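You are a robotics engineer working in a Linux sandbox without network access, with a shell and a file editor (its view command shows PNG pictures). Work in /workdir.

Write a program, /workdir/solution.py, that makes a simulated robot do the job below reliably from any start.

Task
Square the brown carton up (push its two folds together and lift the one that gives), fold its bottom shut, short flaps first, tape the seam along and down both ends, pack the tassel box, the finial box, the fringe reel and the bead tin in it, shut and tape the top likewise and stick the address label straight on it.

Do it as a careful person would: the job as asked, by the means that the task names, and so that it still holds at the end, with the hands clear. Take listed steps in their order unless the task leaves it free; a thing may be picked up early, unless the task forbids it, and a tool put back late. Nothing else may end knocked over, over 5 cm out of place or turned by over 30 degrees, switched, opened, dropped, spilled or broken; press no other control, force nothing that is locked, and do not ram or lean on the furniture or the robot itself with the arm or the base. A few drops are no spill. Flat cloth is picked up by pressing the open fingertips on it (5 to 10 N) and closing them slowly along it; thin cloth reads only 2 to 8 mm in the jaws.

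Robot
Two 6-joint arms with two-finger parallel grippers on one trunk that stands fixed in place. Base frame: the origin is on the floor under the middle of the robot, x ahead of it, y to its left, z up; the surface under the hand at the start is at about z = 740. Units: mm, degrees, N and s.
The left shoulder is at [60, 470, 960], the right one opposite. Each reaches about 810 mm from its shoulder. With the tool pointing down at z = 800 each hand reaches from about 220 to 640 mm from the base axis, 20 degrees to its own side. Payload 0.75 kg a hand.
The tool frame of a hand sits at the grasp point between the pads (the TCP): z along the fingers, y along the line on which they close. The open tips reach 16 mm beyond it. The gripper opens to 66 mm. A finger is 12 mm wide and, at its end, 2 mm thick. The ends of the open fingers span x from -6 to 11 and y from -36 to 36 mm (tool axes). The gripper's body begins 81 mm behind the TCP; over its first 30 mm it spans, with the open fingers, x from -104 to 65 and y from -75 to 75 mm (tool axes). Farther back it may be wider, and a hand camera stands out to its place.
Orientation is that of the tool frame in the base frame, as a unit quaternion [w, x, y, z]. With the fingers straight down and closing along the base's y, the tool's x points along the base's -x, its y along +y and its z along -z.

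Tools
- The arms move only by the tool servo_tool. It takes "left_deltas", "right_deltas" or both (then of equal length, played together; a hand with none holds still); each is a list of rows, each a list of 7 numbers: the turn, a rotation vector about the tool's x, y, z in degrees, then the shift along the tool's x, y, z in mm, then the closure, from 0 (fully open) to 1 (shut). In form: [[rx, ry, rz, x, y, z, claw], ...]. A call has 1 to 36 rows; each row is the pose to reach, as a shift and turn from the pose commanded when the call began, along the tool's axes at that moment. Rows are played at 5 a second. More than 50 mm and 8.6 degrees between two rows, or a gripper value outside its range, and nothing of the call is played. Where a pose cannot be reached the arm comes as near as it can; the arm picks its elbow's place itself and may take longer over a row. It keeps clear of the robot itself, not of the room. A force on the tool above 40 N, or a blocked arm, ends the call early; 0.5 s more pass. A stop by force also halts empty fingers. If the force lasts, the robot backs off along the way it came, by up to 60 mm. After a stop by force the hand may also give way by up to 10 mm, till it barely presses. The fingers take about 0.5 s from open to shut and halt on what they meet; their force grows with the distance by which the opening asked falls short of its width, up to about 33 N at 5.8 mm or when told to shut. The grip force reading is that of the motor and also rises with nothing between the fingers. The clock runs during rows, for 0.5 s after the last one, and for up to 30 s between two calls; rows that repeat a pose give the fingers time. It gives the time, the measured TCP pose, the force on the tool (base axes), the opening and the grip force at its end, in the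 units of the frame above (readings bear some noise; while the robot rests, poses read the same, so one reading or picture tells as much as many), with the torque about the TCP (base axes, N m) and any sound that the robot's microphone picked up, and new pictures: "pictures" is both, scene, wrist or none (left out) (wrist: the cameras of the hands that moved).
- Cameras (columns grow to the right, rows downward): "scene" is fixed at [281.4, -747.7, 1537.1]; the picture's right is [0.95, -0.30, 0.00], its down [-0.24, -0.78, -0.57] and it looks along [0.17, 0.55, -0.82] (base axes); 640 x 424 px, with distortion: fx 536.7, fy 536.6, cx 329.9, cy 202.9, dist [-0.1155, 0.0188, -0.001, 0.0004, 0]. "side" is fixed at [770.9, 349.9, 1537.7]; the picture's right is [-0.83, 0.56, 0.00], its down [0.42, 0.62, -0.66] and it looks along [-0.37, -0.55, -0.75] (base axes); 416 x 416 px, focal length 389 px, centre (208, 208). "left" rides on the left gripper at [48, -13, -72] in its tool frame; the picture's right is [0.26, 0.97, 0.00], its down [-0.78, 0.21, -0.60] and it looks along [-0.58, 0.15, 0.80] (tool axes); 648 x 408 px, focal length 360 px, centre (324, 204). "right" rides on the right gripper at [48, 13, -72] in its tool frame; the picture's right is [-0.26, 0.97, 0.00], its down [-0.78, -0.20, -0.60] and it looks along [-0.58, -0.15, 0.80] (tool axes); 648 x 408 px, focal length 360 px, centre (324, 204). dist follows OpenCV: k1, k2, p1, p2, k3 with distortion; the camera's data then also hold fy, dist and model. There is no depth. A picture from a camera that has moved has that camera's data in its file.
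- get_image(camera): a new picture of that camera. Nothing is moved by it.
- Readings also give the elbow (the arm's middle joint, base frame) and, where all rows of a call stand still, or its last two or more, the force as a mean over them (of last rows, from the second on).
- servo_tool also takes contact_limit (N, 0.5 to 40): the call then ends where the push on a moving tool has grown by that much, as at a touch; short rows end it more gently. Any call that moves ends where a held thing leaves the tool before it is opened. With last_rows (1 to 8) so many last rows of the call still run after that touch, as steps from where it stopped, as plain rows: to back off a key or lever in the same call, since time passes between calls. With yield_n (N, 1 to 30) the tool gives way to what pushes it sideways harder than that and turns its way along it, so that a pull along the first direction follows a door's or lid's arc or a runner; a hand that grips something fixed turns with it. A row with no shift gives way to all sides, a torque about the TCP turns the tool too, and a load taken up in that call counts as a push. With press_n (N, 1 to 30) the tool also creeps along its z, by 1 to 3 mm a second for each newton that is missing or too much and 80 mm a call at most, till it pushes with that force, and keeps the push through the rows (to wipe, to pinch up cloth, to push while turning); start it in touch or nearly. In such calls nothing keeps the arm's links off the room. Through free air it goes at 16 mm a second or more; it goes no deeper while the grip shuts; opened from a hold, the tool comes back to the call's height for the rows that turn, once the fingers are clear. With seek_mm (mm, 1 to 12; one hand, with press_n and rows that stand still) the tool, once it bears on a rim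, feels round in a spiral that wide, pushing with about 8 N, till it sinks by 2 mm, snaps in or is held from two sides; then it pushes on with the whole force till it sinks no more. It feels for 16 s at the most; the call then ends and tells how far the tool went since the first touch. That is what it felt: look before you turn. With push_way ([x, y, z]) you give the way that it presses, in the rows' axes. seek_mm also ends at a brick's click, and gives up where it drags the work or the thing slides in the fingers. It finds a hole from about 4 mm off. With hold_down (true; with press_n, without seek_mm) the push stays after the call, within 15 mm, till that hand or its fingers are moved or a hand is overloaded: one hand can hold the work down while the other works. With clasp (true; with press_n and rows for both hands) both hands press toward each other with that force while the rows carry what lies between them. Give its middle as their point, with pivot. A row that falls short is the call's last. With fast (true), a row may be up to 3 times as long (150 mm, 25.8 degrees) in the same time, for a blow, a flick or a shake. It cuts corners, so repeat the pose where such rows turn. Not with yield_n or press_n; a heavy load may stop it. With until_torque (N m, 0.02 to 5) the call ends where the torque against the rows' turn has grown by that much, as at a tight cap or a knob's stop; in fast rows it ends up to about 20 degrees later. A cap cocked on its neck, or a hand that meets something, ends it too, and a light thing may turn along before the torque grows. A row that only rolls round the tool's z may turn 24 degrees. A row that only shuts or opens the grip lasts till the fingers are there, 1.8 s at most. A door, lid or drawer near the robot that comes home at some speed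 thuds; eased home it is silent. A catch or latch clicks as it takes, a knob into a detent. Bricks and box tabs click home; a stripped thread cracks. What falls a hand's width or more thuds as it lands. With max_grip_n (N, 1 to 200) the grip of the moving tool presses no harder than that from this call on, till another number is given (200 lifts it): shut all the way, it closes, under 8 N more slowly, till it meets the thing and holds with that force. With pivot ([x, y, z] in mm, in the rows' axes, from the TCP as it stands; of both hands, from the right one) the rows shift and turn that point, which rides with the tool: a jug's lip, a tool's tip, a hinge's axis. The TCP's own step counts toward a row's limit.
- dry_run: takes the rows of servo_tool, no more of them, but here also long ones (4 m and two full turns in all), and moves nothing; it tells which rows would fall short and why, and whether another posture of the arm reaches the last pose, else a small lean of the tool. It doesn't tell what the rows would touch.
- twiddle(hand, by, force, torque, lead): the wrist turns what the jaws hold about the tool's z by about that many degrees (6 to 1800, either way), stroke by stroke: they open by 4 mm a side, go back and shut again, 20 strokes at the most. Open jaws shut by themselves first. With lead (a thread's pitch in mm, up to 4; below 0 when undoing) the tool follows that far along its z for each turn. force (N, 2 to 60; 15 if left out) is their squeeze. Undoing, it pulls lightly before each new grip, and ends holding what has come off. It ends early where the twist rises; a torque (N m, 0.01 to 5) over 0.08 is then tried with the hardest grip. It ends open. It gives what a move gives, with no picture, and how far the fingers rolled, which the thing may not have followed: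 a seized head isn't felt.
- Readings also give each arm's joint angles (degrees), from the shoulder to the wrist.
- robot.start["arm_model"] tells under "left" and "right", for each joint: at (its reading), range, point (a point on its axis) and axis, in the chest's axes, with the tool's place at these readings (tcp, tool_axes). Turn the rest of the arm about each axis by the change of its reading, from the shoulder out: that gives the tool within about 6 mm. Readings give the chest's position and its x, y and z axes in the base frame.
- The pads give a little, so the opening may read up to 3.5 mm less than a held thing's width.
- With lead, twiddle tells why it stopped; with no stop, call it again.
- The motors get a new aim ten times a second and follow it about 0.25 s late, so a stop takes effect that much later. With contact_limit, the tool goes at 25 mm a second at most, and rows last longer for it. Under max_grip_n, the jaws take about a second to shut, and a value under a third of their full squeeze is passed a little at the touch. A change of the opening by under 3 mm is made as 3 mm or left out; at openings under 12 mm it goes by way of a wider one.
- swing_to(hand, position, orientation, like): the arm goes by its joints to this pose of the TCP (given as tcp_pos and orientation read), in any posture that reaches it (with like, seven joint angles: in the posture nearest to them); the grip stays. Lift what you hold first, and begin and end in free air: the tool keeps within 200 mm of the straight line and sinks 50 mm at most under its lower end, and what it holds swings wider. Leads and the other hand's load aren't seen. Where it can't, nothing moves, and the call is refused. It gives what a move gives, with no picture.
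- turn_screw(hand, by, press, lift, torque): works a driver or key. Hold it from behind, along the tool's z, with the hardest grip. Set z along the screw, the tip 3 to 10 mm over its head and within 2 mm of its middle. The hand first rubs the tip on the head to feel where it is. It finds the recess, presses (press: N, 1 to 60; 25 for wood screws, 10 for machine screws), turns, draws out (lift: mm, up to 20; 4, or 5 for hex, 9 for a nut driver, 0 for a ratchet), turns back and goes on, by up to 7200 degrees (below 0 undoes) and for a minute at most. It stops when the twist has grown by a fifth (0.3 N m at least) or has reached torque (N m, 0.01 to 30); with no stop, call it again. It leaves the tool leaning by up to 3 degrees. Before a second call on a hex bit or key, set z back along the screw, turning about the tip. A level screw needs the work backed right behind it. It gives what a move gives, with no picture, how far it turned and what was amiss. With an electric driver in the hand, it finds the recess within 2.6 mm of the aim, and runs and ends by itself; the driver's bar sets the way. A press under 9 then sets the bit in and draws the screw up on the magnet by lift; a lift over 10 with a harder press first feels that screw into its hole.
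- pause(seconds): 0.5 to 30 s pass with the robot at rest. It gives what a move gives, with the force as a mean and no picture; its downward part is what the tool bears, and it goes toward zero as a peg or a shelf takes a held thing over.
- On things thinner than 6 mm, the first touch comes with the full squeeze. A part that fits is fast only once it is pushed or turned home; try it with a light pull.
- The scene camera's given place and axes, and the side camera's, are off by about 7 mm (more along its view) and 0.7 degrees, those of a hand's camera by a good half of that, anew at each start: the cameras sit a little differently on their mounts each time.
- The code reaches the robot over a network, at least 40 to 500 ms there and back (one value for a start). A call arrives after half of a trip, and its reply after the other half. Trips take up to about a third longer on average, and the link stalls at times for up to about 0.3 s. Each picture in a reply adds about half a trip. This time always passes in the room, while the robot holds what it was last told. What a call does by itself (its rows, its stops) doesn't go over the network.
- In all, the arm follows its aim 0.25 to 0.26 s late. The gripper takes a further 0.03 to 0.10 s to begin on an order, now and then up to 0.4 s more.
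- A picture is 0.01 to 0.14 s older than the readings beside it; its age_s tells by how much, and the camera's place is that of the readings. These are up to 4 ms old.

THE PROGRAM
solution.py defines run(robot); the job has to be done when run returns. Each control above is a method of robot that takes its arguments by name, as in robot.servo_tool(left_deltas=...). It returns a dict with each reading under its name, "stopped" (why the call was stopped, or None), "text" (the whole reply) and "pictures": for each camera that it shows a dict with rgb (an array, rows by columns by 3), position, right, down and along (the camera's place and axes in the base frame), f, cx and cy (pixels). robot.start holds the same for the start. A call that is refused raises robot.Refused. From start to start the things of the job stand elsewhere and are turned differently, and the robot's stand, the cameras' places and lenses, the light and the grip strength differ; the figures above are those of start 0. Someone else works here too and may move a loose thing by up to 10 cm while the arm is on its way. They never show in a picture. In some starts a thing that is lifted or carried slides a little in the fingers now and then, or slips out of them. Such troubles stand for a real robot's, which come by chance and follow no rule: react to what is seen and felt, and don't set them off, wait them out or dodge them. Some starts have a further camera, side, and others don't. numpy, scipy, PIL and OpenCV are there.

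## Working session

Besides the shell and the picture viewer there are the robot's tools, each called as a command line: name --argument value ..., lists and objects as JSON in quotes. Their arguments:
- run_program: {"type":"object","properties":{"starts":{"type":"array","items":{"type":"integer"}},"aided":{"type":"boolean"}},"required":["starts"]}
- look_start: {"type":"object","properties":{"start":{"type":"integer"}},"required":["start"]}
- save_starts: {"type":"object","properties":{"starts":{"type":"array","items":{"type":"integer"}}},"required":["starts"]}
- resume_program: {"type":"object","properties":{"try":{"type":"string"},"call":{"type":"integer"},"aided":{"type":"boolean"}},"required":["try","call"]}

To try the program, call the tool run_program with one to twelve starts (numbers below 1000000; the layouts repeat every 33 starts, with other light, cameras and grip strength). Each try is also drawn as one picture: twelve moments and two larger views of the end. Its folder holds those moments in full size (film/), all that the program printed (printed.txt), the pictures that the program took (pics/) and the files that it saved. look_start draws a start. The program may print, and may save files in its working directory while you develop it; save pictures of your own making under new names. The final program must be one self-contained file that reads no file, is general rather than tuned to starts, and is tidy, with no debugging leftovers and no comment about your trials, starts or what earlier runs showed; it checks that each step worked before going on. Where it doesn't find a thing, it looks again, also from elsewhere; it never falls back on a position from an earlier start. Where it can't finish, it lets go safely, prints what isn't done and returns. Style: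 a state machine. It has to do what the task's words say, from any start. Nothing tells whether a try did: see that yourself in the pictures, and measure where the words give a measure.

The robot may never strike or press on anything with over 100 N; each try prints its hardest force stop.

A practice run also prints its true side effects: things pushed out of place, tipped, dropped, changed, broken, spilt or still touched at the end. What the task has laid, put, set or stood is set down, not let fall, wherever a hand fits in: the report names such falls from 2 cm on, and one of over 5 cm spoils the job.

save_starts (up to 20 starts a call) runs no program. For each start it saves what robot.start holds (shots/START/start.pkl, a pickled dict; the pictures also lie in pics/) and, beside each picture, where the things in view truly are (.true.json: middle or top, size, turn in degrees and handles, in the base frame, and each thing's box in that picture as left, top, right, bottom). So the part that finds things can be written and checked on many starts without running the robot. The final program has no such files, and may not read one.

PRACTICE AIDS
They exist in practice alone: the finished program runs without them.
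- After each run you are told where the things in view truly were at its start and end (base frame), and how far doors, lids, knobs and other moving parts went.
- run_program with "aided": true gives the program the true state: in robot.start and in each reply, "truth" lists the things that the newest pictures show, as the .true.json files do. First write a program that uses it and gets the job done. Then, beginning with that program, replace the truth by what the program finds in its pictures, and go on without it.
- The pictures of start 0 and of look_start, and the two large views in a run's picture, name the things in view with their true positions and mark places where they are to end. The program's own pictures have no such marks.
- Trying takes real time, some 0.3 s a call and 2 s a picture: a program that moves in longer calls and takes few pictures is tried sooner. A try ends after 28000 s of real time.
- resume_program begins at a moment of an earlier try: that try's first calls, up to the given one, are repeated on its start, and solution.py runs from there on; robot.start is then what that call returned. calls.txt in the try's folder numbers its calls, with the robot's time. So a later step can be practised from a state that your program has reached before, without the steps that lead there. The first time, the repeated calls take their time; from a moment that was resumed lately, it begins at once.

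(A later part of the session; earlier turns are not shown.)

```bash
cd /workdir && cat src/35_things.py && cat src/39_scene.py
```

```text
# ---------------------------------------------------------------- the things of the job
# The carton's frame: origin amid the walls, x to the left wall, y to the back wall, z to the top.
# Any other thing's frame: origin amid its foot, x along its length, z up.

LENGTH, WIDTH, CARD, FLAP, SLOT = 240.0, 170.0, 3.5, 85.0, 3.0  # inside measures; the card's thickness
LONG_HINGE, SHORT_HINGE = 51.0, 47.0  # from the walls' middle
STANDING = {"bottom": 876.0, "top": 792.5}  # the height of the walls' middle with that end up
FLAT = 2.0  # degrees between the walls of the flat carton
FLAT_LENGTH = LENGTH + WIDTH
GOODS = {"tassel box": (90, 48, 30), "finial box": (75, 45, 35), "fringe reel": (54, 54, 38), "bead tin": (54, 54, 34)}
LABEL = (114.5, 76.5, 75.0)  # the third is its height on the feeder; its x runs from the free end onto the feeder


def carton_parts(carton, wall=90.0, top=(0, 0, 0, 0), bottom=(0, 0, 0, 0)):
    """Walls and flaps, going round from the front over the left; a flap's angle is 0 in line with its wall."""
    parts = []
    for i, way in enumerate((0, 180 - wall, 180, -wall)):
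        length, depth, hinge = (WIDTH, LENGTH, SHORT_HINGE) if i % 2 else (LENGTH, WIDTH, LONG_HINGE)
        inward = heading((180 - wall, 180, -wall, 0)[i])
        side = carton @ Pose(-depth / 2 * inward, rot_z(way)) @ Pose((0, -CARD / 2, 0))
        parts.append(side(block((0, 0, 0), (length, CARD, 2 * hinge))))
        for sign, angle in ((1, top[i]), (-1, bottom[i])):
            flap = side @ Pose((0, 0, sign * hinge), rot_x(-sign * angle))
            parts.append(flap(block((0, 0, sign * FLAP / 2), (length - 2 * SLOT, CARD, FLAP))))
    return parts


def pose_of(stance):
    """A stance is x, y, z, yaw and the roll about the carton's length."""
    return Pose(stance[:3], rot_z(stance[3]) @ rot_x(stance[4]))


def stance_of(up, x, y, yaw, wall=90.0):
    """That of the carton with an end up, or its side: then x, y is the middle of the wall that it lies on."""
    if up in STANDING:
        return vec(x, y, STANDING[up], yaw, 180 * (up == "bottom"))
    c, s = cos_sin(wall)
    return vec(*on_table(x, y, yaw)((-c * WIDTH / 2, 0, CARD + s * WIDTH / 2)), yaw, 90)


def lying_look(wall, spread, bottom=0):
    def shape(x, y, yaw, wall):
        return carton_parts(pose_of(stance_of("side", x, y, yaw, wall)), wall, bottom=[bottom] * 4)

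    c, s = cos_sin(wall)
    marks = [block((-c * WIDTH / 2, -bottom / 2, 5), (LENGTH + c * WIDTH, 268 - bottom, 10 + s * WIDTH))]
    return Look(shape, marks, "tan", range(45, 136, 3), [(wall, spread)], up="side")


def standing_look(end, short, far, near, wall=90):
    """The carton with that end up, and its short flaps and each long one there at about these angles."""
    def shape(x, y, yaw, wall, *flaps):
        return carton_parts(Pose((x, y, STANDING[end]), rot_z(yaw)), wall, flaps, [90 * (end == "top")] * 4)

    marks = [block((0, 0, STANDING[end] - TABLE), (LENGTH, WIDTH, 1))]
    angles = [(wall, 6), (far, 6), (short, 4), (near, 6), (short, 4)]
    return Look(shape, marks, "tan", range(70, 161, 6), angles, up=end)


def sheet_look(height):
    """The label alone, level at a height."""
    sheet = LABEL_SHEET + (height - TABLE) * UP
    return Look(rigid(sheet), [sheet], "white", range(0, 180, 5), ground="not white")


def good_look(name, tint):
    length, width, height = size = GOODS[name]
    part = (block if length > width else drum)((0, 0, height / 2), size)
    if tint == "white":
        part = drum((0, 0, height), (length - 3, width - 3, 0.1))
    return Look(rigid(part), [part], tint, range(0, 180, 10 if length > width else 180))


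GUN_HANDLE = np.vstack([block((-91.3, -17, 29), size) for size in ((122.5, 22, 26), (122.5, 16, 32))])
GUN_PARTS = (drum((35.5, 10.5, 29), (108, 108, 49)), GUN_HANDLE, drum((140.5, -49.5, 29), (23.5, 23.5, 52)),
             block((-10, -4, 2), (76, 62, 4)), block((102, -22, 27), (70, 56, 54)))
LABEL_SHEET = block((0, 0, 0), (*LABEL[:2], 0.1))
FEEDER_PARTS = (LABEL_SHEET + LABEL[2] * UP, block((26, 0, LABEL[2] / 2), (118, 120, LABEL[2] - 1)))
LOOKS = {"carton": lying_look(FLAT, 0.3),
         "label": Look(rigid(*FEEDER_PARTS), FEEDER_PARTS[:1], "white", range(-85, 91, 5), ground="not white", loose=1),
         "tape gun": Look(rigid(*GUN_PARTS), [drum((35.5, 10.5, 29), (72, 72, 50)), GUN_HANDLE],
                          "red", range(-90, 91, 5), loose=2),
         "tassel box": good_look("tassel box", "purple"), "fringe reel": good_look("fringe reel", "tan"),
         "finial box": good_look("finial box", "pale"), "bead tin": good_look("bead tin", "white")}
class Scene:
    """The things as they were last seen; the robot keeps clear of them."""

    def __init__(self, robot):
        self.robot, self.things = robot, {}

    def __getitem__(self, name):
        return self.things[name]

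    def note(self, name, thing):
        self.things[name] = thing
        self.robot.things[name] = Solid(thing.place, *map(thing.place.inverse(), thing.parts()))

    def forget(self, name):
        self.things.pop(name, None)
        self.robot.things.pop(name, None)

    def others(self, name):
        return [thing for other, thing in self.things.items() if other != name]

    def see(self, name, shots, looks=None):
        """Seeks a thing in these pictures, first where it should be; tells whether it is there."""
        expected = self[name].values[:3] if name in self.things else None
        thing = locate(shots, looks or [LOOKS[name]], self.others(name), expected)
        if thing:
            self.note(name, thing)
        return thing is not None

    def search(self, name, looks=None):
        """Looks down on where a thing was last seen, then on one spot after another; gives the pictures."""
        hands = HANDS[::-1] if name == "tape gun" else HANDS
        spots = [(hand, spot) for hand in hands for spot in LOOKOUTS[hand]]
        if name in self.things:
            spots.insert(0, (hands[0], self[name].values[:2]))
        for hand, spot in spots:
            arm = self.robot.arms[hand]
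            if not arm.busy:
                shots = look_from(self.robot, **{hand: overview(self.robot, arm, spot)})
                if self.see(name, shots, looks):
                    return shots
        raise Trouble(f"the {name} is nowhere to be seen")

    def confirm(self, names):
        """Looks whether these things still lie where they were seen, and seeks those that do not."""
        robot, shots = self.robot, []
        for name in names:
            if name in self.things and not any(shot.shows(self[name].place.p) for shot in shots):
                stand_by(robot, robot.right)
                shots += look_from(robot, left=overview(robot, robot.left, self[name].place.p))
            if not (shots and self.see(name, shots)):
                self.search(name)

    def approach(self, name, go_near):
        """Gives a thing's place once a last look shows it where `go_near`, which gives the hand it used, has gone.

        If that look cannot make it out, two looks from afar will do.
        """
        if name not in self.things:
            self.search(name)
        looks = 0
        for _ in range(6):
            before = self[name].place
            sure = self.see(name, [snap(self.robot, go_near(before))]) or looks > 1
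            if not sure:
                self.search(name)
            still = before.apart(self[name].place)[0] < 10 and abs(wrap(before.yaw - self[name].place.yaw, 180)) < 10
            if sure and still:
                return self[name].place
            looks = (looks + 1) * still
        raise Trouble(f"the {name} does not keep still")
```

```bash
cd /workdir && cat src/80_places.py && cat src/30_seeing.py
```

```text
# ---------------------------------------------------------------- where the work is done
# A place is x, y and yaw. A zone is a patch of the table in the frame of a place.

STANDING_PLACE = vec(368, -82, 105)  # near enough for the left hand to bend a short flap in
PACKING_PLACE = vec(360, -72, 122)  # near enough for it to reach the floor
FOLD_DRIFT = vec(9, -10, 5)  # by which folding the long flaps shifts the carton


def zone(x, y, length, width):
    return block((x, y, 0), (length, width, 0))


FOOT = zone(0, 0, LENGTH + 2 * CARD, WIDTH + 2 * CARD)
FLAT_FOOT = zone((LENGTH - FLAT_LENGTH) / 2, 0, FLAT_LENGTH, 2 * (LONG_HINGE + FLAP))
OPENING_ZONES = (FLAT_FOOT, zone(145, 0, 50, 272), zone(200, 10, 165, 80), zone(-315, 0, 50, 40))
STOP_CAMERA_ZONE = zone(195, -55, 50, 100)
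TURNING_ZONES = (zone(0, 0, 247, 250), zone(0, 0, 600, 110))
CLOSING_ZONES = (FOOT, zone(195, -118, 110, 90), zone(-195, 118, 110, 90))
PACKING_ZONE = zone(0, 0, 247 + 110, 177 + 110)


def area(*outlines):
    """The cells of the map that lie within convex outlines."""
    return covered(MAP.shape[:2], [(points[:, :2] - MAP[0, 0, :2]) / CELL for points in outlines])


def zones_at(place, *zones):
    return [on_table(*place)(patch) for patch in zones]


def swept(patch, places):
    """The outlines that a zone sweeps on its way from place to place."""
    return [np.vstack([on_table(*place)(patch) for place in np.linspace(a, b, 4)]) for a, b in zip(places, places[1:])]


def room_round(taken):
    """How far each cell lies from those that are taken; below 0 within them."""
    outside, inside = (cv2.distanceTransform(np.uint8(mask), cv2.DIST_L2, 5) for mask in (~taken, taken))
    return CELL * (outside - inside)


def table_in(shots, things):
    """The cells of the map that belong to the table's top."""
    _, share = tint_maps(shots, TABLE, ("table",), things)
    patches = cv2.morphologyEx(np.uint8(share > 0.6), cv2.MORPH_OPEN, np.ones((7, 7), np.uint8))
    _, labels = cv2.connectedComponents(patches)
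    sizes = np.bincount(labels.ravel())
    return area(MAP[(labels > 0) & (sizes[labels] > sizes[1:].max() / 5)])


class Plan:
    """Places for the carton that keep it and the hands off the things that stay."""

    def __init__(self, scene):
        self.scene = scene
        edges = [scene.robot.things[name].distance(MAP.reshape(-1, 3) + (TABLE + 70) * UP) < 0
                 for name in ("platform", "leaflet")]
        standing = area(*scene["label"].parts(), *scene["tape gun"].parts())
        self.room = room_round(standing | np.any(edges, axis=0).reshape(standing.shape))
        self.closing = self.choose((382, -152, 130), (372, 382, 392), range(-172, -131, 5), CLOSING_ZONES)
        self.turning = self.choose((388, -150, 100), (368, 378, 388, 400), range(-240, -89, 10), TURNING_ZONES)
        self.opening = scene["carton"].values[:3].copy()
        self.drag = []

    def clearance(self, outlines):
        return self.room[area(*outlines)].min()

    def choose(self, wish, xs, ys, zones):
        def worth(place):
            return min(self.clearance(zones_at(place, *zones)), 20) - np.linalg.norm(place - wish) / 12

        return max((vec(x, y, wish[2]) for x, y in product(xs, ys)), key=worth)

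    def choose_opening(self):
        """Where the flat carton is squared up, and the places on its way there."""
        def worth(place):
            reach = robot.left.room(robot.left.joints_for(stop_way(on_table(*place)).pose))
            free = self.clearance(zones_at(place, *OPENING_ZONES, STOP_CAMERA_ZONE))
            return min(free, 3 * (reach - 14), 440 - place[0], place[1] + 260, -40 - place[1], 20)

        def merit(corner):
            pinned = best_pin(robot, (corner, best), GOODS)[0] if abs(best[2] - now[2]) > 3 else 0
            length = np.linalg.norm(np.diff((now, corner, best), axis=0)[:, :2], axis=1).sum()
            free = [min(self.clearance(swept(FLAT_FOOT, leg)), 10) for leg in ((now, corner), (corner, best))]
            return sum(free) + 3 * min(pinned, 9) - length / 50 - np.linalg.norm(corner - now) / 500

        robot, now = self.scene.robot, self.scene["carton"].values[:3].copy()
        places = product(range(370, 421, 10), range(-250, -49, 10), (now[2], 88, 96, 104))
        best = max((vec(*place) for place in places),
                   key=lambda place: worth(place) - np.linalg.norm((place - now) * (1, 1, 8)) / 100)
        self.opening, self.drag = now, []
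        if worth(now) < worth(best) - 12:
            shares = product(np.linspace(0, 1, 5), np.linspace(0, 1.25, 6), (0,))
            self.opening, self.drag = best, [max((now + share * (best - now) for share in shares), key=merit), best]

    def claimed(self):
        """The cells that the carton and the hands on it will need."""
        stops = (self.opening, STANDING_PLACE, self.closing, self.turning, PACKING_PLACE, self.closing)
        return area(*swept(FLAT_FOOT, (self.scene["carton"].values[:3], *self.drag)),
                    *zones_at(self.opening, *OPENING_ZONES), *zones_at(self.turning, *TURNING_ZONES[1:]),
                    *swept(FOOT, stops), *zones_at(PACKING_PLACE, PACKING_ZONE))

    def in_the_way(self):
        """The goods that lie where the work will be, from left to right."""
        claimed = self.claimed()
        names = [name for name in GOODS if name in self.scene.things and claimed[area(*self.scene[name].parts())].any()]
        return sorted(names, key=lambda name: -self.scene[name].values[1])

    def way_out(self, name, start, table):
        """The place to which a good is slid that cannot be taken where it lies; sideways it might tip."""
        def worth(end):
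            free = [room[area(start.blend(end, share)(foot))].min() for share in (0, 0.3, 1)]
            ease = hold_for(self.scene.robot, name, end).best_ease(end)
            sideways = abs((end.p - start.p) @ start.R[:, 1])
            return 2 * min(ease, 8) + min(free[1] - free[0], 5) + min(free[2], 10) - sideways / 5

        things = area(*(part for thing in self.scene.others(name) for part in thing.parts()))
        room, foot = room_round(things | ~table), zone(0, 0, *GOODS[name][:2])
        return max((start.shifted(55 * heading(way)) for way in range(0, 360, 20)), key=worth)

    def parking(self, hold, start, table):
        """A free place for a good that is held, within the left hand's easy reach and with room for the fingers."""
        robot, arm, (length, width, _) = self.scene.robot, hold.arm, GOODS[hold.name]
        things = area(*(part for thing in self.scene.others(hold.name) for part in thing.parts()))
        rooms = [room_round(things) - 12, room_round(~table) - 5, self.room - 25]
        if arm is robot.left:
            rooms.append(room_round(self.claimed()) + 5)
        near, far, off = (np.linalg.norm(MAP[..., :2] - point[:2], axis=2)
                          for point in (robot.left.shoulder, arm.shoulder, start))
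        outward = np.degrees(np.arctan2(MAP[..., 1] - arm.shoulder[1], MAP[..., 0] - arm.shoulder[0]))
        options = []
        for yaw in range(-90, 90, 15):
            foot = covered((49, 49), [on_table(0, 0, yaw)(zone(0, 0, *size))[:, :2] / CELL + 24
                                      for size in ((0.9 * length, width), (20, width + 25))])
            worth = np.min([cv2.erode(np.float32(np.min(rooms, axis=0)), np.uint8(foot)),
                            near - 230, 570 - near, 590 - far, MAP[..., 0] - 285], axis=0)
            worth = np.minimum(worth, 15) - off / 60 - np.abs(wrap(yaw - outward, 180)) / 20
            for _ in range(3):
                _, most, _, (column, row) = cv2.minMaxLoc(worth)
                cv2.circle(worth, (column, row), int(40 / CELL), -1e3, -1)
                options.append((most, on_table(*MAP[row, column, :2], yaw)))
        options = sorted(options, key=lambda option: -option[0])[:24]
        return max(options, key=lambda option: option[0] + 2 * min(hold.best_ease(option[1]), 3))[1]
# ---------------------------------------------------------------- seeing
# A thing is a set of convex parts. It is first spotted by its colour; then its outline is fitted to the pictures.

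FINGERS_IN_VIEW = (((0, 78), (212, 78), (240, 115), (232, 155), (105, 408), (0, 408)),
                   ((408, 185), (425, 146), (458, 143), (648, 232), (648, 408), (428, 408)))  # open; left camera
FINGER_TINT = vec(0.97, 1, 1)
TINTS = {"table": ((110, 205), (0.06, 0.52), 0.08), "tan": ((17, 47), (0.2, 0.6), 0.25),
         "purple": ((235, 320), (0.12, 1), 0.12), "yellow": ((45, 75), (0.15, 1), 0.2),
         "red": ((335, 14), (0.25, 1), 0.2)}  # hue, saturation, least value
ERROR_SPREAD = vec(1.5, 0.6, 0.6, 3, 1.2, 1.5, 5, 5, 3, 3, 3, 3, 0.3, 0.3, 0.3)
CELL = 2.5  # of the map of the table
MAP = np.stack(np.meshgrid(np.arange(130, 830, CELL), np.arange(-880, 520, CELL), 0.0), -1)[:, :, 0]


def covered(size, parts, margin=0):
    """The mask that convex sets of pixels cover."""
    mask = np.zeros(size, np.uint8)
    for pixels in parts:
        cv2.fillConvexPoly(mask, cv2.convexHull(np.round(np.clip(pixels, -9e3, 9e3) * 8).astype(np.int32)), 1, shift=3)
    return cv2.dilate(mask, np.ones((2 * margin + 1,) * 2, np.uint8)) > 0


def sample(image, pixels, order=0, outside=0):
    return map_coordinates(image, [pixels[..., 1], pixels[..., 0]], order=order, cval=outside)


class Shot:
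    """A picture of a hand's camera."""

    def __init__(self, arm, picture, other_balls):
        self.arm, self.joints = arm, arm.read
        axes = np.column_stack([picture[name] for name in ("right", "down", "along")])
        self.mount = arm.forward(arm.read).inverse() @ Pose(picture["position"], axes)
        self.focal, self.centre = picture["f"], vec(picture["cx"], picture["cy"]) - 0.5
        self.raw = cv2.GaussianBlur(np.float32(picture["rgb"]) / 255, (0, 0), 0.7)
        self.size = self.raw.shape[:2]
        fingers = covered(self.size, [vec(*corners) for corners in FINGERS_IN_VIEW])[:, ::-arm.side]
        other_arm = self.cover([block(middle, [1.8 * radius] * 3) for middle, radius in zip(*other_balls)], 6)
        self.free = ~fingers & ~other_arm
        arm.greys.append(np.median(self.raw[fingers], axis=0) + 1e-3)

    @cached_property
    def rgb(self):
        """The picture without the camera's colour cast, which shows in the grey fingers."""
        cast = np.median([grey / grey.mean() for grey in self.arm.greys], axis=0)
        return np.minimum(self.raw * np.float32(FINGER_TINT / cast), 1)

    @cached_property
    def hsv(self):
        return cv2.cvtColor(self.rgb, cv2.COLOR_RGB2HSV)

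    def camera(self):
        errors = self.arm.errors
        return self.arm.true_pose(self.joints) @ Pose(self.mount.p + errors[9:12], turn(errors[12:]) @ self.mount.R)

    def depth(self, points):
        return self.camera().inverse()(points)[..., 2]

    def project(self, points, camera=None):
        local = (camera or self.camera()).inverse()(points)
        return self.focal * local[..., :2] / np.maximum(local[..., 2:], 20) + self.centre

    def cover(self, parts, margin=0):
        camera = self.camera()
        ahead = [part for part in parts if camera.inverse()(part)[:, 2].max() > 30]
        return covered(self.size, [self.project(part, camera) for part in ahead], margin)

    def shows(self, point):
        return self.depth(point) > 30 and sample(self.free, self.project(block(point, (90, 90, 0)))).all()

    def colours(self, pixels):
        return np.stack([sample(self.rgb[..., channel], pixels, 1) for channel in range(3)], -1)

    def tinted(self, tint):
        hue, saturation, value = np.moveaxis(self.hsv, 2, 0)
        if tint == "white":
            table = np.median(np.append(value[self.tinted("table")], 0.6))
            return (value > 0.45 + 0.55 * table) & (saturation < 0.25)
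        if tint == "not white":
            return ~self.tinted("white")
        if tint == "pale":  # glare bleaches yellow
            return self.tinted("white") | self.tinted("yellow")
        (low, high), (weakest, strongest), darkest = TINTS[tint]
        of_hue = (hue - low) % 360 <= (high - low) % 360
        return of_hue & (saturation >= weakest) & (saturation <= strongest) & (value >= darkest)

    def beside(self, things):
        """Where the picture is free of the robot and of these things."""
        return self.free & ~self.cover([part for thing in things for part in thing.parts()], 3)


class Look:
    """How a kind of thing shows.

    Its shape gives convex parts for x, y, yaw and `more` values, each a usual value and its spread; the last `loose`
    parts are too rough to be fitted. It is spotted by marks of a tint on a ground, at one of its yaws.
    `up` tells which side of it is up.
    """

    def __init__(self, shape, marks, tint, yaws, more=(), ground="table", loose=0, up=None):
        self.shape, self.marks, self.tint, self.yaws = shape, marks, tint, yaws
        self.more, self.ground, self.loose, self.up = np.reshape(more, (-1, 2)), ground, loose, up


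class Thing:
    """A thing of some look at some place."""

    def __init__(self, look, x, y, yaw):
        self.look = look
        self.guess = vec(x, y, yaw, *look.more[:, 0])
        self.spread = vec(100, 100, 30 if len(look.yaws) > 1 else 0.01, *look.more[:, 1])
        self.values = self.guess.copy()

    def parts(self):
        return self.look.shape(*self.values)

    @property
    def place(self):
        return on_table(*self.values[:3])


def on_table(x, y, yaw):
    return Pose((x, y, TABLE), rot_z(yaw))


def rigid(*parts):
    """The shape of a thing whose parts are given round the middle of its foot."""
    return lambda x, y, yaw: [on_table(x, y, yaw)(part) for part in parts]


def tint_maps(shots, height, tints, others):
    """For the map's cells at a height: whether any picture shows them, and the share in which they have each tint."""
    counts, *votes = np.zeros((1 + len(tints), *MAP.shape[:2]), np.float32)
    for shot in shots:
        pixels = shot.project(MAP + height * UP)
        seen = sample(shot.beside(others), pixels) & (shot.depth(MAP + height * UP) > 30)
        counts += seen
        for tint, vote in zip(tints, votes):
            vote += seen & sample(shot.tinted(tint), pixels)
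    return [np.minimum(counts, 1), *(vote / np.maximum(counts, 1) for vote in votes)]


def spot(shots, look, others=(), count=3):
    """The things of a look where its marks fit the pictures best, each with a score of up to 1."""
    def mean(image, mask):
        return cv2.filter2D(image, -1, mask / mask.sum(), borderType=cv2.BORDER_CONSTANT)

    height = TABLE + np.mean([mark[:, 2].max() for mark in look.marks])
    seen, own, ground = tint_maps(shots, height, (look.tint, look.ground), others)
    half = int(max(np.linalg.norm(mark[:, :2], axis=1).max() for mark in look.marks) / CELL) + 9
    scores = []
    for yaw in look.yaws:
        outline = [(mark @ rot_z(yaw).T)[:, :2] / CELL + half for mark in look.marks]
        inside, near, far = (covered((2 * half + 1,) * 2, outline, margin) for margin in (0, 2, 7))
        scores.append(mean(own, inside) * mean(ground - own, far & ~near) / np.maximum(mean(seen, far & ~near), 0.5))
    best, found = np.max(scores, axis=0), []
    for _ in range(count):
        _, score, _, (column, row) = cv2.minMaxLoc(best)
        yaw = look.yaws[np.argmax([image[row, column] for image in scores])]
        found.append((score, Thing(look, *MAP[row, column, :2], yaw)))
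        cv2.circle(best, (column, row), 14, 0, -1)
    return found


class Sighting:
    """Where a picture shows the outline of a thing, sought within a reach in pixels of where it should be."""

    def __init__(self, shot, thing, reach, others=()):
        self.shot, self.thing = shot, thing
        parts = thing.parts()
        corners = np.vstack(parts)
        pixels, depths = shot.project(corners), shot.depth(corners)
        self.slack = max(2, 1.5 * shot.focal / max(depths.mean(), 100))  # the pixels by which a good fit may miss
        ends, shares, first = [np.zeros((0, 2), int)], [np.zeros(0)], 0
        for part in parts[:len(parts) - thing.look.loose]:
            hull = first + cv2.convexHull(np.float32(pixels[first:first + len(part)]), returnPoints=False).ravel()
            first += len(part)
            for a, b in zip(hull, np.roll(hull, -1)):
                length = np.linalg.norm(pixels[b] - pixels[a])
                if min(depths[[a, b]]) > 50 and length > 3:
                    count = max(int(length / 8), 1)
                    ends.append(np.tile((a, b), (count, 1)))
                    shares.append((np.arange(count) + 0.5) / count)
        self.ends, self.shares = np.vstack(ends), np.concatenate(shares)
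        along = pixels[self.ends[:, 1]] - pixels[self.ends[:, 0]]
        self.normals = along[:, ::-1] * (1, -1) / np.linalg.norm(along, axis=1, keepdims=True)
        self.found = shot.project(self.points(corners))
        free, own = shot.beside(others), shot.cover(parts[:1] if thing.look.tint == "white" else parts)
        self.keep(np.all([sample(free & ~own, self.found + step * self.normals) for step in (2.5, 5)], axis=0))
        self.search(reach, free)

    def keep(self, which):
        self.ends, self.shares, self.normals, self.found = (
            field[which] for field in (self.ends, self.shares, self.normals, self.found))

    def search(self, reach, free):
        """Moves each point to the nearest step from the thing to its ground, and there to the colour between them.

        A point at an edge before some other background neither counts for the thing nor against it.
        """
        shot = self.shot
        ground = shot.tinted("not white" if self.thing.look.tint == "white" else self.thing.look.ground)
        steps = np.arange(-reach - 3, reach + 4)
        lines = self.found[:, None] + (steps[:, None] + 0.5) * self.normals[:, None]
        outside, inside = (sliding_window_view(sample(mask & free, lines), 7, axis=1) for mask in (ground, ~ground))
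        edges = inside[..., :3].all(2) & outside[..., 3:].all(2)
        nearest = np.argmin(np.abs(steps[3:-3]) + 1e3 * ~edges, axis=1)
        within, beyond = (shot.colours(self.found + step * self.normals) for step in (-3, 3))
        plain = np.linalg.norm(within - beyond, axis=1) < 0.12 * np.linalg.norm(within, axis=1)
        self.sought = np.sum(edges.any(1) | plain | outside[:, reach].any(1))
        self.found = self.found + steps[3:-3][nearest, None] * self.normals
        self.keep(edges.any(1))
        fine = np.arange(-3, 3.1, 0.5)
        for _ in range(2):
            lines = self.found[:, None] + fine[:, None] * self.normals[:, None]
            colours = shot.colours(lines)
            step = colours[:, 0] - colours[:, -1]
            share = ((colours - colours[:, -1:]) * step[:, None]).sum(2) / ((step ** 2).sum(1, keepdims=True) + 1e-6)
            self.found = self.found + (np.clip(share, 0, 1).sum(1, keepdims=True) - len(fine) / 2) / 2 * self.normals

    def points(self, corners):
        shares = self.shares[:, None]
        return (1 - shares) * corners[self.ends[:, 0]] + shares * corners[self.ends[:, 1]]

    def misses(self, camera=None, corners=None):
        """By how many pixels the thing's outline lies outside what the picture shows."""
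        points = self.points(np.vstack(self.thing.parts()) if corners is None else corners)
        return ((self.shot.project(points, camera) - self.found) * self.normals).sum(1)


def nudged(values, compute):
    """What is computed with each of the values made a hundredth greater in turn."""
    results = []
    for i in range(len(values)):
        values[i] += 0.01
        results.append(compute())
        values[i] -= 0.01
    return results


def adjust(sightings, scale, arms=()):
    """Moves the things, and the errors of these arms, till the outlines fit; misses beyond the scale count little."""
    sightings = [sighting for sighting in sightings if len(sighting.found)]
    unknowns = {arm: (arm.errors, np.zeros(len(ERROR_SPREAD)), ERROR_SPREAD) for arm in arms}
    unknowns.update({s.thing: (s.thing.values, s.thing.guess, s.thing.spread) for s in sightings})
    if not sightings:
        return
    bounds = np.cumsum([0, *(len(values) for values, _, _ in unknowns.values())])
    columns = {owner: np.arange(low, high) for owner, low, high in zip(unknowns, bounds, bounds[1:])}
    for _ in range(3):
        values, guess, spread = (np.concatenate(field) for field in zip(*unknowns.values()))
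        matrix, slope = np.diag(spread ** -2.0), (values - guess) / spread ** 2
        shapes = {thing: [np.vstack(parts) for parts in (thing.parts(), *nudged(thing.values, thing.parts))]
                  for thing in {s.thing for s in sightings}}
        cameras = {shot: [shot.camera(), *(nudged(shot.arm.errors, shot.camera) if shot.arm in arms else ())]
                   for shot in {s.shot for s in sightings}}
        for s in sightings:
            (camera, *other_cameras), (corners, *other_corners) = cameras[s.shot], shapes[s.thing]
            misses = s.misses(camera, corners)
            changes = 100 * (np.array([*(s.misses(camera, other) for other in other_corners),
                                       *(s.misses(other, corners) for other in other_cameras)]) - misses)
            which = np.r_[columns[s.thing], columns.get(s.shot.arm, np.zeros(0, int))]
            weighted = changes / (1 + (misses / scale) ** 2) / max(scale, 1.5) ** 2
            matrix[np.ix_(which, which)] += weighted @ changes.T
            slope[which] += weighted @ misses
        step = np.linalg.solve(matrix, slope)
        for owner, (values, _, _) in unknowns.items():
            values -= step[columns[owner]]


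def fit(shots, things, reaches=(24, 12, 6, 4), arms=(), others=()):
    """Fits things to pictures, coarse to fine; gives the last sightings."""
    for reach in reaches:
        sightings = [Sighting(shot, thing, reach, [other for other in (*things, *others) if other is not thing])
                     for shot in shots for thing in things]
        adjust(sightings, reach / 4, arms)
    return sightings


def agreement(sightings):
    """The number of outline points that lie where the pictures show an edge, and their share."""
    near = sum(int((np.abs(sighting.misses()) < sighting.slack).sum()) for sighting in sightings)
    return near, near / max(sum(sighting.sought for sighting in sightings), 1)


def locate(shots, looks, others=(), expected=None):
    """The thing of one of these looks that the pictures show, or None; it is first sought where it is expected.

    The standing carton may fit a little worse, since the flaps that it stands on give way.
    """
    def worth(thing):
        near, share = agreement(fit(shots, [thing], (30, 15, 8, 4), others=others))
        return share * min(near / 20, 1) * (abs(thing.values[2] - thing.guess[2]) < 40)

    hoped = [] if expected is None else [Thing(look, *expected) for look in looks]
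    rated = [(worth(thing), thing) for thing in hoped]
    if not any(fitting > 0.6 for fitting, _ in rated):
        spotted = [(worth(thing), score, thing) for look in looks for score, thing in spot(shots, look, others)
                   if score > 0.12]
        bent = [(fitting, thing) for fitting, thing in rated if fitting > 0.52 and thing.look.up in STANDING]
        rated = [(fitting * score, thing) for fitting, score, thing in spotted if fitting > 0.55] or bent
    return max(rated, key=lambda pair: pair[0], default=(0, None))[1]


def view(arm, eye, target, roll=0.0):
    """The hand's pose that has its camera at the eye, with the target between and above the fingertips."""
    along, right = unit((-0.58, -0.15 * arm.side, 0.8)), unit((-0.26 * arm.side, 0.97, 0))
    mount = Pose((48, 13 * arm.side, -72), axes_zy(along, np.cross(along, right)))
    sight = vec(*target) - vec(*eye)
    outward = heading(azimuth(vec(*target) - arm.shoulder) + roll)
    return Pose(eye, axes_zy(sight, outward + UP)) @ Pose((0, 0, 0), rot_x(-10)) @ mount.inverse()
```

```bash
cd /workdir && cat src/85_job.py
```

```text
# ---------------------------------------------------------------- the job

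FOLD_PUSH = 17.0  # N at the first try
STARTED = 10.0  # degrees between the walls, from which a light push opens them further
SQUARED = 60.0  # degrees between the walls, from which the clasp does the rest
DROOPS = (2, 2, 4, 0)  # degrees of the gun in the fingers that each strip on a seam allows for
TRIES = 4  # at a step
DRAGS = 6  # of the flat carton
MOST_TROUBLES = 12


class Job:
    """A state machine. A state acts, checks and names the next state; after a trouble it comes again."""

    def __init__(self, link):
        self.robot = Robot(link)
        self.scene = Scene(self.robot)
        self.table = self.plan = self.gun_home = self.gun_level = self.hold = self.picked_at = self.label_grip = None
        self.doubts = []  # the looks that the carton may have since it was handled
        self.shots = []  # the last pictures of it
        self.packed, self.gun_out = [], False
        self.tries = Counter()
        self.begin("bottom")

    def begin(self, end):
        self.end = end  # of the carton, which is to be closed next
        self.short, self.rests = 0, dict.fromkeys(HANDS, 0)  # the angles of its short flaps and of each hand's long one
        self.level = False  # the short flaps are taken to lie low enough for the long ones
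        self.unbroken = False  # a strip of tape has been heard to run all the way

    def run(self):
        state, troubles = self.survey, 0
        try:
            while state:
                try:
                    state = state()
                except Trouble as why:
                    print(f"{state.__name__}: {why}")
                    troubles += 1
                    if troubles > MOST_TROUBLES:
                        raise GiveUp("too much has gone wrong")
                    self.recover()
        except GiveUp as why:
            print(f"Not done: the job from the step '{state.__name__}' at the carton's {self.end} on ({why}).")
            self.withdraw()

    def attempt(self, step, most=TRIES):
        self.tries[step, self.end] += 1
        if self.tries[step, self.end] > most:
            raise GiveUp(f"cannot {step}")
        return self.tries[step, self.end]

    def recover(self):
        """Backs both hands out of whatever they were doing."""
        robot = self.robot
        for arm in robot.arms.values():
            if not arm.held and arm.gap > arm.gap_goal + 8:
                with suppress(Trouble):
                    let_go(robot, arm, OPENING)
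        back = {name: Way(arm.pose @ Pose((0, 0, -20))) for name, arm in robot.arms.items()
                if arm.pose.p[2] < 985 or robot.clearance(arm, arm.read) < 50}
        if back:
            with suppress(Trouble):
                robot.move(back, speed=60)
        for arm in robot.arms.values():
            with suppress(Trouble):
                rise = min(1000 - arm.pose.p[2], 200)
                robot.go(arm, *(arm.hover(arm.goal, share * rise) for share in (0.3, 0.6, 1)), speed=100)
                robot.swing(arm, arm.read)

    def withdraw(self):
        """Puts down what is held and takes the hands away."""
        for _ in range(3):
            self.recover()
            with suppress(Trouble):
                if self.holding():
                    self.set_aside()
                if self.holding_gun():
                    self.lay_gun_down()
                break
        for arm in self.robot.arms.values():
            with suppress(Trouble):
                if not arm.held:
                    stand_by(self.robot, arm)

    # The carton

    def carton(self):
        """The carton; the free hands look at it anew if it has been handled."""
        if self.doubts:
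            robot, middle = self.robot, np.vstack(self.scene["carton"].parts()).mean(0)
            free = [arm for arm in robot.arms.values() if not arm.busy]
            self.shots = []
            if len(free) == 1:
                self.shots += look_from(robot, **{free[0].name: carton_view(robot, free[0], middle, -50, 130, 420)})
            self.shots += look_from(robot, **{arm.name: carton_view(robot, arm, middle) for arm in free})
            if not self.scene.see("carton", self.shots, self.doubts):
                self.shots = self.scene.search("carton", self.doubts)
            self.doubts = []
        return self.scene["carton"]

    def expect(self, place, *looks):
        self.scene.note("carton", Thing(looks[0], *place[:3]))
        self.doubts = list(looks)

    def standing(self, shut=False):
        """The standing carton's look, with the long flaps shut or at rest."""
        return standing_look(self.end, self.short, *((90, 90) if shut else self.rests.values()))

    def stance(self):
        carton = self.carton()
        return stance_of(carton.look.up, *carton.values[:4])

    def is_at(self, place, within):
        return (np.abs(self.carton().values[:3] - place) <= within).all()

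    def is_shut(self):
        seam = seam_of(self.stance())
        shut = is_shut(self.shots[-1], seam)
        self.scene.see("carton", self.shots, [self.standing(shut)])
        return shut

    def bring_to(self, place, within=(14, 14, 6)):
        """Slides the standing carton to a place."""
        while not self.is_at(place, within):
            self.attempt("slide the carton", 10)
            look, start = self.carton().look, self.stance()
            self.doubts = [look]
            slide_carton(self.robot, start, stance_of(self.end, *place))
            self.expect(place, look)

    # The goods

    def holding(self):
        return self.hold is not None and self.hold.arm.held > 0 and not self.holding_gun()

    def fetch(self, name):
        def hover(place):
            hold = self.hold = hold_for(self.robot, name, place)
            stand_by(self.robot, self.robot.other(hold.arm))
            if hold.best_ease(place) > CRAMPED:
                hold.hover(place)
                return hold.arm
            self.attempt(f"slide the {name} clear")
            clear = self.plan.way_out(name, place, self.table)
            hold.slide(place, clear)
            self.scene.note(name, Thing(LOOKS[name], *clear.p[:2], clear.yaw))
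            return hover(clear)

        if not self.holding():
            self.picked_at = self.scene.approach(name, hover)
            self.hold.pick(self.picked_at)

    @contextmanager
    def carrying(self):
        """The good that is held is no thing on the table, unless it slips: then it is taken to lie under the hand."""
        name, look = self.hold.name, LOOKS[self.hold.name]
        self.scene.forget(name)
        try:
            yield
        except Slip:
            self.scene.note(name, Thing(look, *self.hold.arm.pose.p[:2], self.picked_at.yaw))
            raise

    def set_aside(self):
        """Puts the good that is held where the work leaves it alone, or back if that has not worked.

        The right hand only hands it on.
        """
        hold = self.hold
        hold.tries += 1
        place = self.plan.parking(hold, self.picked_at.p, self.table) if hold.tries % 2 else self.picked_at
        with self.carrying():
            hold.put(place)
        self.scene.note(hold.name, Thing(LOOKS[hold.name], *place.p[:2], place.yaw))
        if hold.tries > 1:
            self.scene.confirm([name for name in GOODS if name not in self.packed])

    # The tape gun

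    def holding_gun(self):
        return self.robot.right.held == HANDLE_WIDTH

    def fetch_gun(self):
        robot, scene = self.robot, self.scene
        gun = scene.approach("tape gun", lambda place: hover_over_gun(robot, place))
        self.gun_home, self.gun_out = self.gun_home or scene["tape gun"], True
        self.gun_level = feel_handle(robot, gun) * UP
        take_gun(robot, gun.shifted(self.gun_level))
        scene.forget("tape gun")

    def lay_gun_down(self):
        self.scene.forget("tape gun")
        return_gun(self.robot, self.gun_home.place.shifted(self.gun_level))
        self.scene.note("tape gun", self.gun_home)
        self.gun_out = False

    # The label

    def label_left_behind(self, shots):
        feeder = self.scene["label"]
        label = locate(shots, [feeder.look], self.scene.others("label"), feeder.values)
        return label is not None and label.place.apart(feeder.place)[0] < 20

    # The states

    def survey(self):
        self.attempt("make out the things on the table", 2)
        robot, scene = self.robot, self.scene
        for arm in robot.arms.values():
            robot.swing(arm, arm.read)
        shots = look_round(robot)
        for name, thing in calibrate(shots, list(robot.arms.values())).items():
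            scene.note(name, thing)
        for name in LOOKS:
            if name not in scene.things:
                scene.search(name)
        self.table = table_in(shots, scene.things.values())
        return self.make_room

    def make_room(self):
        """Sets aside the goods that are in the way."""
        self.carton()
        self.plan = plan = Plan(self.scene)
        plan.choose_opening()
        if not self.holding() and not plan.in_the_way():
            self.scene.confirm(GOODS)
        names = [name for name in plan.in_the_way() if self.tries[f"set the {name} aside", self.end] < TRIES]
        if not self.holding() and not names:
            return self.draw_near
        name = self.hold.name if self.holding() else names[0]
        self.attempt(f"set the {name} aside", 2 * TRIES)
        self.fetch(name)
        self.set_aside()
        return self.make_room

    def draw_near(self):
        """Draws the flat carton to where both hands can open it."""
        if self.doubts:
            return self.make_room
        carton, plan = self.carton(), self.plan
        if not plan.drag or self.tries["drag the carton", self.end] == DRAGS:
            return self.square_up
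        self.attempt("drag the carton", DRAGS)
        self.doubts = [carton.look]
        self.expect(drag_carton(self.robot, carton.values[:3], plan.drag), lying_look(FLAT, 1))
        return self.draw_near

    def square_up(self):
        carton = self.carton()
        wall = carton.values[3]
        if wall > SQUARED:
            return self.stand_up
        if wall < STARTED:
            tries = self.attempt("make the folds give", 6)
            self.doubts = looks = [lying_look(angle, 8) for angle in (20, 4)]
            start_folds(self.robot, carton.place, max(wall, FLAT), min(FOLD_PUSH + 4 * (tries - 1), 32))
        else:
            self.attempt("square the carton up")
            self.doubts = looks = [lying_look(angle, 10) for angle in (74, 45, 20)]
            square_carton(self.robot, carton.place, wall)
        self.expect(carton.values, *looks)
        return self.square_up

    def stand_up(self):
        """The clasp also makes the carton truly square."""
        carton = self.carton()
        slant = abs(carton.values[3] - 90)
        if carton.look.up == "bottom" and slant < 10 and self.is_at(STANDING_PLACE, (25, 25, 12)):
            return self.fold_short
        if carton.look.up == "side" and carton.values[3] < SQUARED:
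            return self.square_up
        self.attempt("stand the carton on its top", 6)
        start = self.stance()
        self.doubts = looks = [self.standing(), lying_look(74, 10)]
        wide = 25 + 55 * np.tan(np.radians(slant))
        turn_carton(self.robot, start, stance_of("bottom", *STANDING_PLACE), (0, 180), (20, -15), wide)
        self.expect(STANDING_PLACE, *looks)
        return self.stand_up

    def fold_short(self):
        tries = self.attempt("fold the short flaps", 5)
        limp = self.end == "bottom" and not self.short
        if not limp:
            self.bring_to(STANDING_PLACE if self.end == "bottom" else PACKING_PLACE, (25, 25, 12))
        elif abs(self.carton().values[3] - 90) > 10 or not self.is_at(STANDING_PLACE, (25, 25, 12)):
            return self.stand_up
        place, seam = self.carton().values[:3], seam_of(self.stance())
        self.doubts = [self.standing(), *[standing_look("bottom", 0, 0, 0, 115)] * limp]
        if fold_short_flaps(self.robot, seam, limp, (0, -5, 5)[(tries - 1) % 3]):
            self.doubts[0] = standing_look(self.end, 90, 0, 0)
            if self.is_at(place, (25, 25, 12)):
                self.short, self.level = 90, True
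                return self.fold_long
        return self.fold_short

    def fold_long(self):
        if not self.level and not any(self.rests.values()):
            return self.fold_short
        self.attempt("fold the long flaps", 6)
        if self.doubts:
            self.doubts = [self.standing()]
        self.bring_to(self.plan.closing, (9, 9, 4))
        place, seam = self.carton().values[:3], seam_of(self.stance())
        self.doubts, self.level = [self.standing()], False
        fold_long_flaps(self.robot, seam, self.rests)
        self.expect(place + FOLD_DRIFT, self.standing(shut=True), self.standing())
        return self.tape

    def tape(self):
        """The left hand holds the long flaps down till the tape does."""
        if not self.robot.left.busy:
            return self.put_gun_back
        self.attempt("get at the seam", 7)
        if not self.is_shut():
            raise Trouble("the long flaps are not shut")
        seam, rack = seam_of(self.stance()), np.clip(0.8 * (90 - self.carton().values[3]), -3, 3)
        if None in wall_tilts(self.robot.right, seam):
            raise Trouble("the seam is out of the gun's reach")
        self.doubts = [self.standing(shut=True), self.standing()]
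        self.fetch_gun()
        droop = DROOPS[self.attempt("tape the seam", len(DROOPS)) - 1]
        self.unbroken |= tape_seam(self.robot, seam, rack, droop)
        return self.put_gun_back

    def put_gun_back(self):
        if self.gun_out:
            self.attempt("put the tape gun back", 6)
            stand_by(self.robot, self.robot.left)
            if not self.holding_gun():
                self.fetch_gun()
            self.lay_gun_down()
        self.doubts = [self.standing(shut=True), self.standing()]
        return self.check_tape

    def check_tape(self):
        """The strip has to show all the way; unless it was also heard to run unbroken, more of them are laid."""
        if not self.is_shut():
            return self.fold_long
        robot, seam, strips = self.robot, seam_of(self.stance()), self.tries["tape the seam", self.end]
        end_view = carton_view(robot, robot.right, seam((-60, 0, 0)), 90, 280, 220)
        share = tape_share(self.shots + look_from(robot, right=end_view), seam)
        whole = share == 1 and (self.unbroken or strips > 2)
        if whole or strips >= len(DROOPS):
            if not whole:
                print(f"Not done: the tape on the carton's {self.end} is not whole.")
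            return self.turn_over if self.end == "bottom" else self.peel_label
        self.bring_to(self.plan.closing + FOLD_DRIFT, (12, 12, 4))
        hold_down(robot, seam_of(self.stance()))
        self.doubts = [self.standing(shut=True)]
        return self.tape

    def turn_over(self):
        """The carton's outline is much the same whichever side is up, so the tape has to tell."""
        def tape_seen(look):
            fits = self.scene.see("carton", self.shots, [look])
            return fits and tape_share(self.shots, pose_of(self.stance()) @ BOTTOM_SEAM)

        place = self.plan.turning
        looks = [standing_look("top", 0, 0, 0), lying_look(90, 2, 90), self.standing(shut=True)]
        if self.doubts:
            self.carton()
            self.scene.see("carton", self.shots, [max(looks, key=lambda look: min(tape_seen(look), 0.5))])
        if self.carton().look.up == "top":
            self.begin("top")
            return self.pack
        self.attempt("turn the carton over")
        if self.carton().look.up == "bottom":
            self.bring_to(place, (20, 20, 6))
        start, self.doubts = self.stance(), looks
        turn_carton(self.robot, start, stance_of("top", *place), range(-30, 31, 10), (0, 25))
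        self.expect(place, *looks)
        return self.turn_over

    def pack(self):
        for name in GOODS:
            if name not in self.packed:
                self.attempt(f"pack the {name}", 5)
                if self.holding() and not self.is_at(PACKING_PLACE, (15, 15, 8)):
                    self.set_aside()
                self.bring_to(PACKING_PLACE, (15, 15, 8))
                stance = self.stance()
                self.fetch(name)
                if not self.hold.fit_to_stow:
                    self.set_aside()
                    return self.pack
                self.doubts = [self.standing()]
                self.hold.tries += 1
                with self.carrying():
                    stow(self.robot, name, stance, (0, 8, -6)[(self.hold.tries - 1) % 3])
                self.packed.append(name)
                return self.pack
        return self.fold_short

    def peel_label(self):
        robot, scene, self.hold = self.robot, self.scene, None
        spot = seam_of(self.stance()) @ LABEL_SPOT
        label = scene.approach("label", lambda place: hover_over_label(robot, place)).shifted(LABEL[2] * UP)
        self.label_grip, before, ease = label_grip(robot, label, spot)
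        aside = self.plan.closing - (0, 50, 0)
        crowded = ease < 9 and self.carton().values[1] > aside[1] + 20
        if crowded and self.plan.clearance(zones_at(aside, *CLOSING_ZONES)) > 5:
            self.bring_to(aside)
            return self.peel_label
        self.attempt("peel the label off")
        take_label(robot, label, self.label_grip, before)
        return self.lay_label

    def lay_label(self):
        self.attempt("stick the label on")
        spot = seam_of(self.stance()) @ LABEL_SPOT
        shot, held = show_label(self.robot, spot, self.label_grip)
        if not held and self.label_left_behind([shot]):
            self.robot.left.empty()
            return self.peel_label
        self.doubts = [self.standing(shut=True)]
        stick_label(self.robot, spot, self.label_grip)
        return self.check_label

    def check_label(self):
        robot, spot = self.robot, seam_of(self.stance()) @ LABEL_SPOT
        self.attempt("find the label")
        looks, expected = [sheet_look(spot.p[2])], (*spot.p[:2], spot.yaw)
        label = locate(self.shots, looks, (), expected)
        label = label or locate(look_from(robot, left=overview(robot, robot.left, spot.p)), looks, (), expected)
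        if label and np.linalg.norm(label.values[:2] - spot.p[:2]) < 60:
            askew = abs(wrap(label.values[2] - spot.yaw, 90))
            print("The job is done." if askew < 5 else f"Not done: the label is {askew:.0f} degrees askew.")
            return self.withdraw
        if self.label_left_behind(look_from(robot, left=overview(robot, robot.left, self.scene["label"].values))):
            return self.peel_label
        raise GiveUp("the label is neither on the carton nor on its feeder")


def run(robot):
    Job(robot).run()
```

```bash
cd /workdir && cat src/10_geometry.py | sed -n 1,158p; cat runs/089_start148/ck.txt | head -20; cat pic.py | head -40
```

```text
"""Sets a flat carton up, tapes its bottom, packs four goods in it, tapes its top and labels it.

The hands' cameras find the things and the errors of the arms' readings. The joints are soft, so a hand pushes by
being sent as far beyond its goal as the joints will give. `Job`, at the end, is the state machine.
Units are mm, degrees and N, in the base frame unless another one is named.
"""

import re
from collections import Counter
from contextlib import contextmanager, suppress
from functools import cached_property
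from itertools import product

import cv2
import numpy as np
from numpy.lib.stride_tricks import sliding_window_view
from scipy.ndimage import map_coordinates
from scipy.optimize import least_squares
from scipy.spatial.transform import Rotation

# ---------------------------------------------------------------- geometry

TABLE = 740.0
HANDS = ("left", "right")
UP = np.array([0.0, 0.0, 1.0])


def vec(*values):
    return np.array(values, float)


def unit(v):
    return np.asarray(v, float) / np.linalg.norm(v)


def wrap(angle, period=360.0):
    return (angle + period / 2) % period - period / 2


def cos_sin(angle):
    return np.cos(np.radians(angle)), np.sin(np.radians(angle))


def heading(angle):
    return vec(*cos_sin(angle), 0)


def azimuth(v):
    return np.degrees(np.arctan2(v[1], v[0]))


def rot_x(angle):
    c, s = cos_sin(angle)
    return np.array([[1, 0, 0], [0, c, -s], [0, s, c]])


def rot_y(angle):
    c, s = cos_sin(angle)
    return np.array([[c, 0, s], [0, 1, 0], [-s, 0, c]])


def rot_z(angle):
    c, s = cos_sin(angle)
    return np.array([[c, -s, 0], [s, c, 0], [0, 0, 1]])


def turn(rotvec):
    return cv2.Rodrigues(np.radians(np.asarray(rotvec, float)))[0]


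def rotvec_of(matrix):
    return np.degrees(Rotation.from_matrix(matrix).as_rotvec())


def to_quaternion(matrix):
    x, y, z, w = Rotation.from_matrix(matrix).as_quat()
    return [float(w), float(x), float(y), float(z)]


def axes_zy(z, y):
    """Axes with the given z, and y as near to the given one as it can be."""
    z = unit(z)
    y = unit(np.asarray(y, float) - z * np.dot(y, z))
    return np.column_stack([np.cross(y, z), y, z])


def aim(towards, lean, roll=0.0):
    """Tool axes: fingers down, leaning towards an azimuth, then rolled."""
    return rot_z(towards) @ rot_y(180 - lean) @ rot_z(roll)


class Pose:
    """A place and axes; poses chain with @ and map points by being called."""

    def __init__(self, p, R=None):
        self.p = np.array(p, float)
        self.R = np.eye(3) if R is None else R

    def __matmul__(self, other):
        return Pose(self.p + self.R @ other.p, self.R @ other.R)

    def __call__(self, points):
        return np.asarray(points, float) @ self.R.T + self.p

    def inverse(self):
        return Pose(-self.R.T @ self.p, self.R.T)

    def shifted(self, by):
        return Pose(self.p + by, self.R)

    def blend(self, other, t, about=(0, 0, 0)):
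        """Part of the way to another pose; the point `about` goes straight."""
        axes = self.R @ turn(t * rotvec_of(self.R.T @ other.R))
        return Pose((1 - t) * self(about) + t * other(about) - axes @ about, axes)

    def apart(self, other):
        return np.linalg.norm(other.p - self.p), np.linalg.norm(rotvec_of(self.R.T @ other.R))

    @property
    def yaw(self):
        return azimuth(self.R[:, 0])


def block(middle, size):
    return vec(*middle) + np.array(list(product((-0.5, 0.5), repeat=3))) * size


def drum(middle, size):
    return vec(*middle) + np.array([(*cos_sin(a), z) for a in range(0, 360, 15) for z in (-1, 1)]) * size / 2


class Solid:
    """Blocks along a pose's axes, one round each of the parts (sets of points in that pose's frame)."""

    def __init__(self, pose, *parts):
        low, high = np.array([(part.min(0), part.max(0)) for part in parts]).swapaxes(0, 1)
        self.pose, self.middles, self.halves = pose, (high + low) / 2, (high - low) / 2

    def distance(self, points):
        """How far points lie outside; below 0 inside."""
        over = np.abs(((points - self.pose.p) @ self.pose.R)[:, None] - self.middles) - self.halves
        return (np.linalg.norm(np.maximum(over, 0), axis=2) + np.minimum(over.max(2), 0)).min(1)


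class Trouble(Exception):
    """A step did not work."""


class NoSwing(Trouble):
    """The robot finds no way for a swing."""


class Slip(Trouble):
    """What a hand held has left its fingers."""


class GiveUp(Exception):
    """A step has not worked after several tries."""
0 0.0 survey
23 33.2 make_room
34 73.0 make_room
44 91.2 make_room
# pic.py RUN call.. [-c cols] [-s scale]: montage of the pictures taken at these calls -> v/m.png
import sys,glob,re; from mont import mont
def files(run):
    calls=[int(l.split()[0]) for l in open(f'/workdir/runs/{run}/calls.txt') if 'get_image' in l]
    f=sorted((x for x in glob.glob(f'/workdir/runs/{run}/pics/*.png') if not x.split('/')[-1].startswith('000')),key=lambda x:int(x.split('/')[-1].split('_')[0]))
    return dict(zip(calls[-len(f):],f))
if __name__=='__main__':
    a=sys.argv[1:]; cols,sc=2,1.0; out=[]
    while a:
        x=a.pop(0)
        if x=='-c': cols=int(a.pop(0))
        elif x=='-s': sc=float(a.pop(0))
        elif 'start' in x: F=files(x)
        else: out.append(F[int(x)])
    mont('/workdir/v/m.png',out,cols,sc)
```

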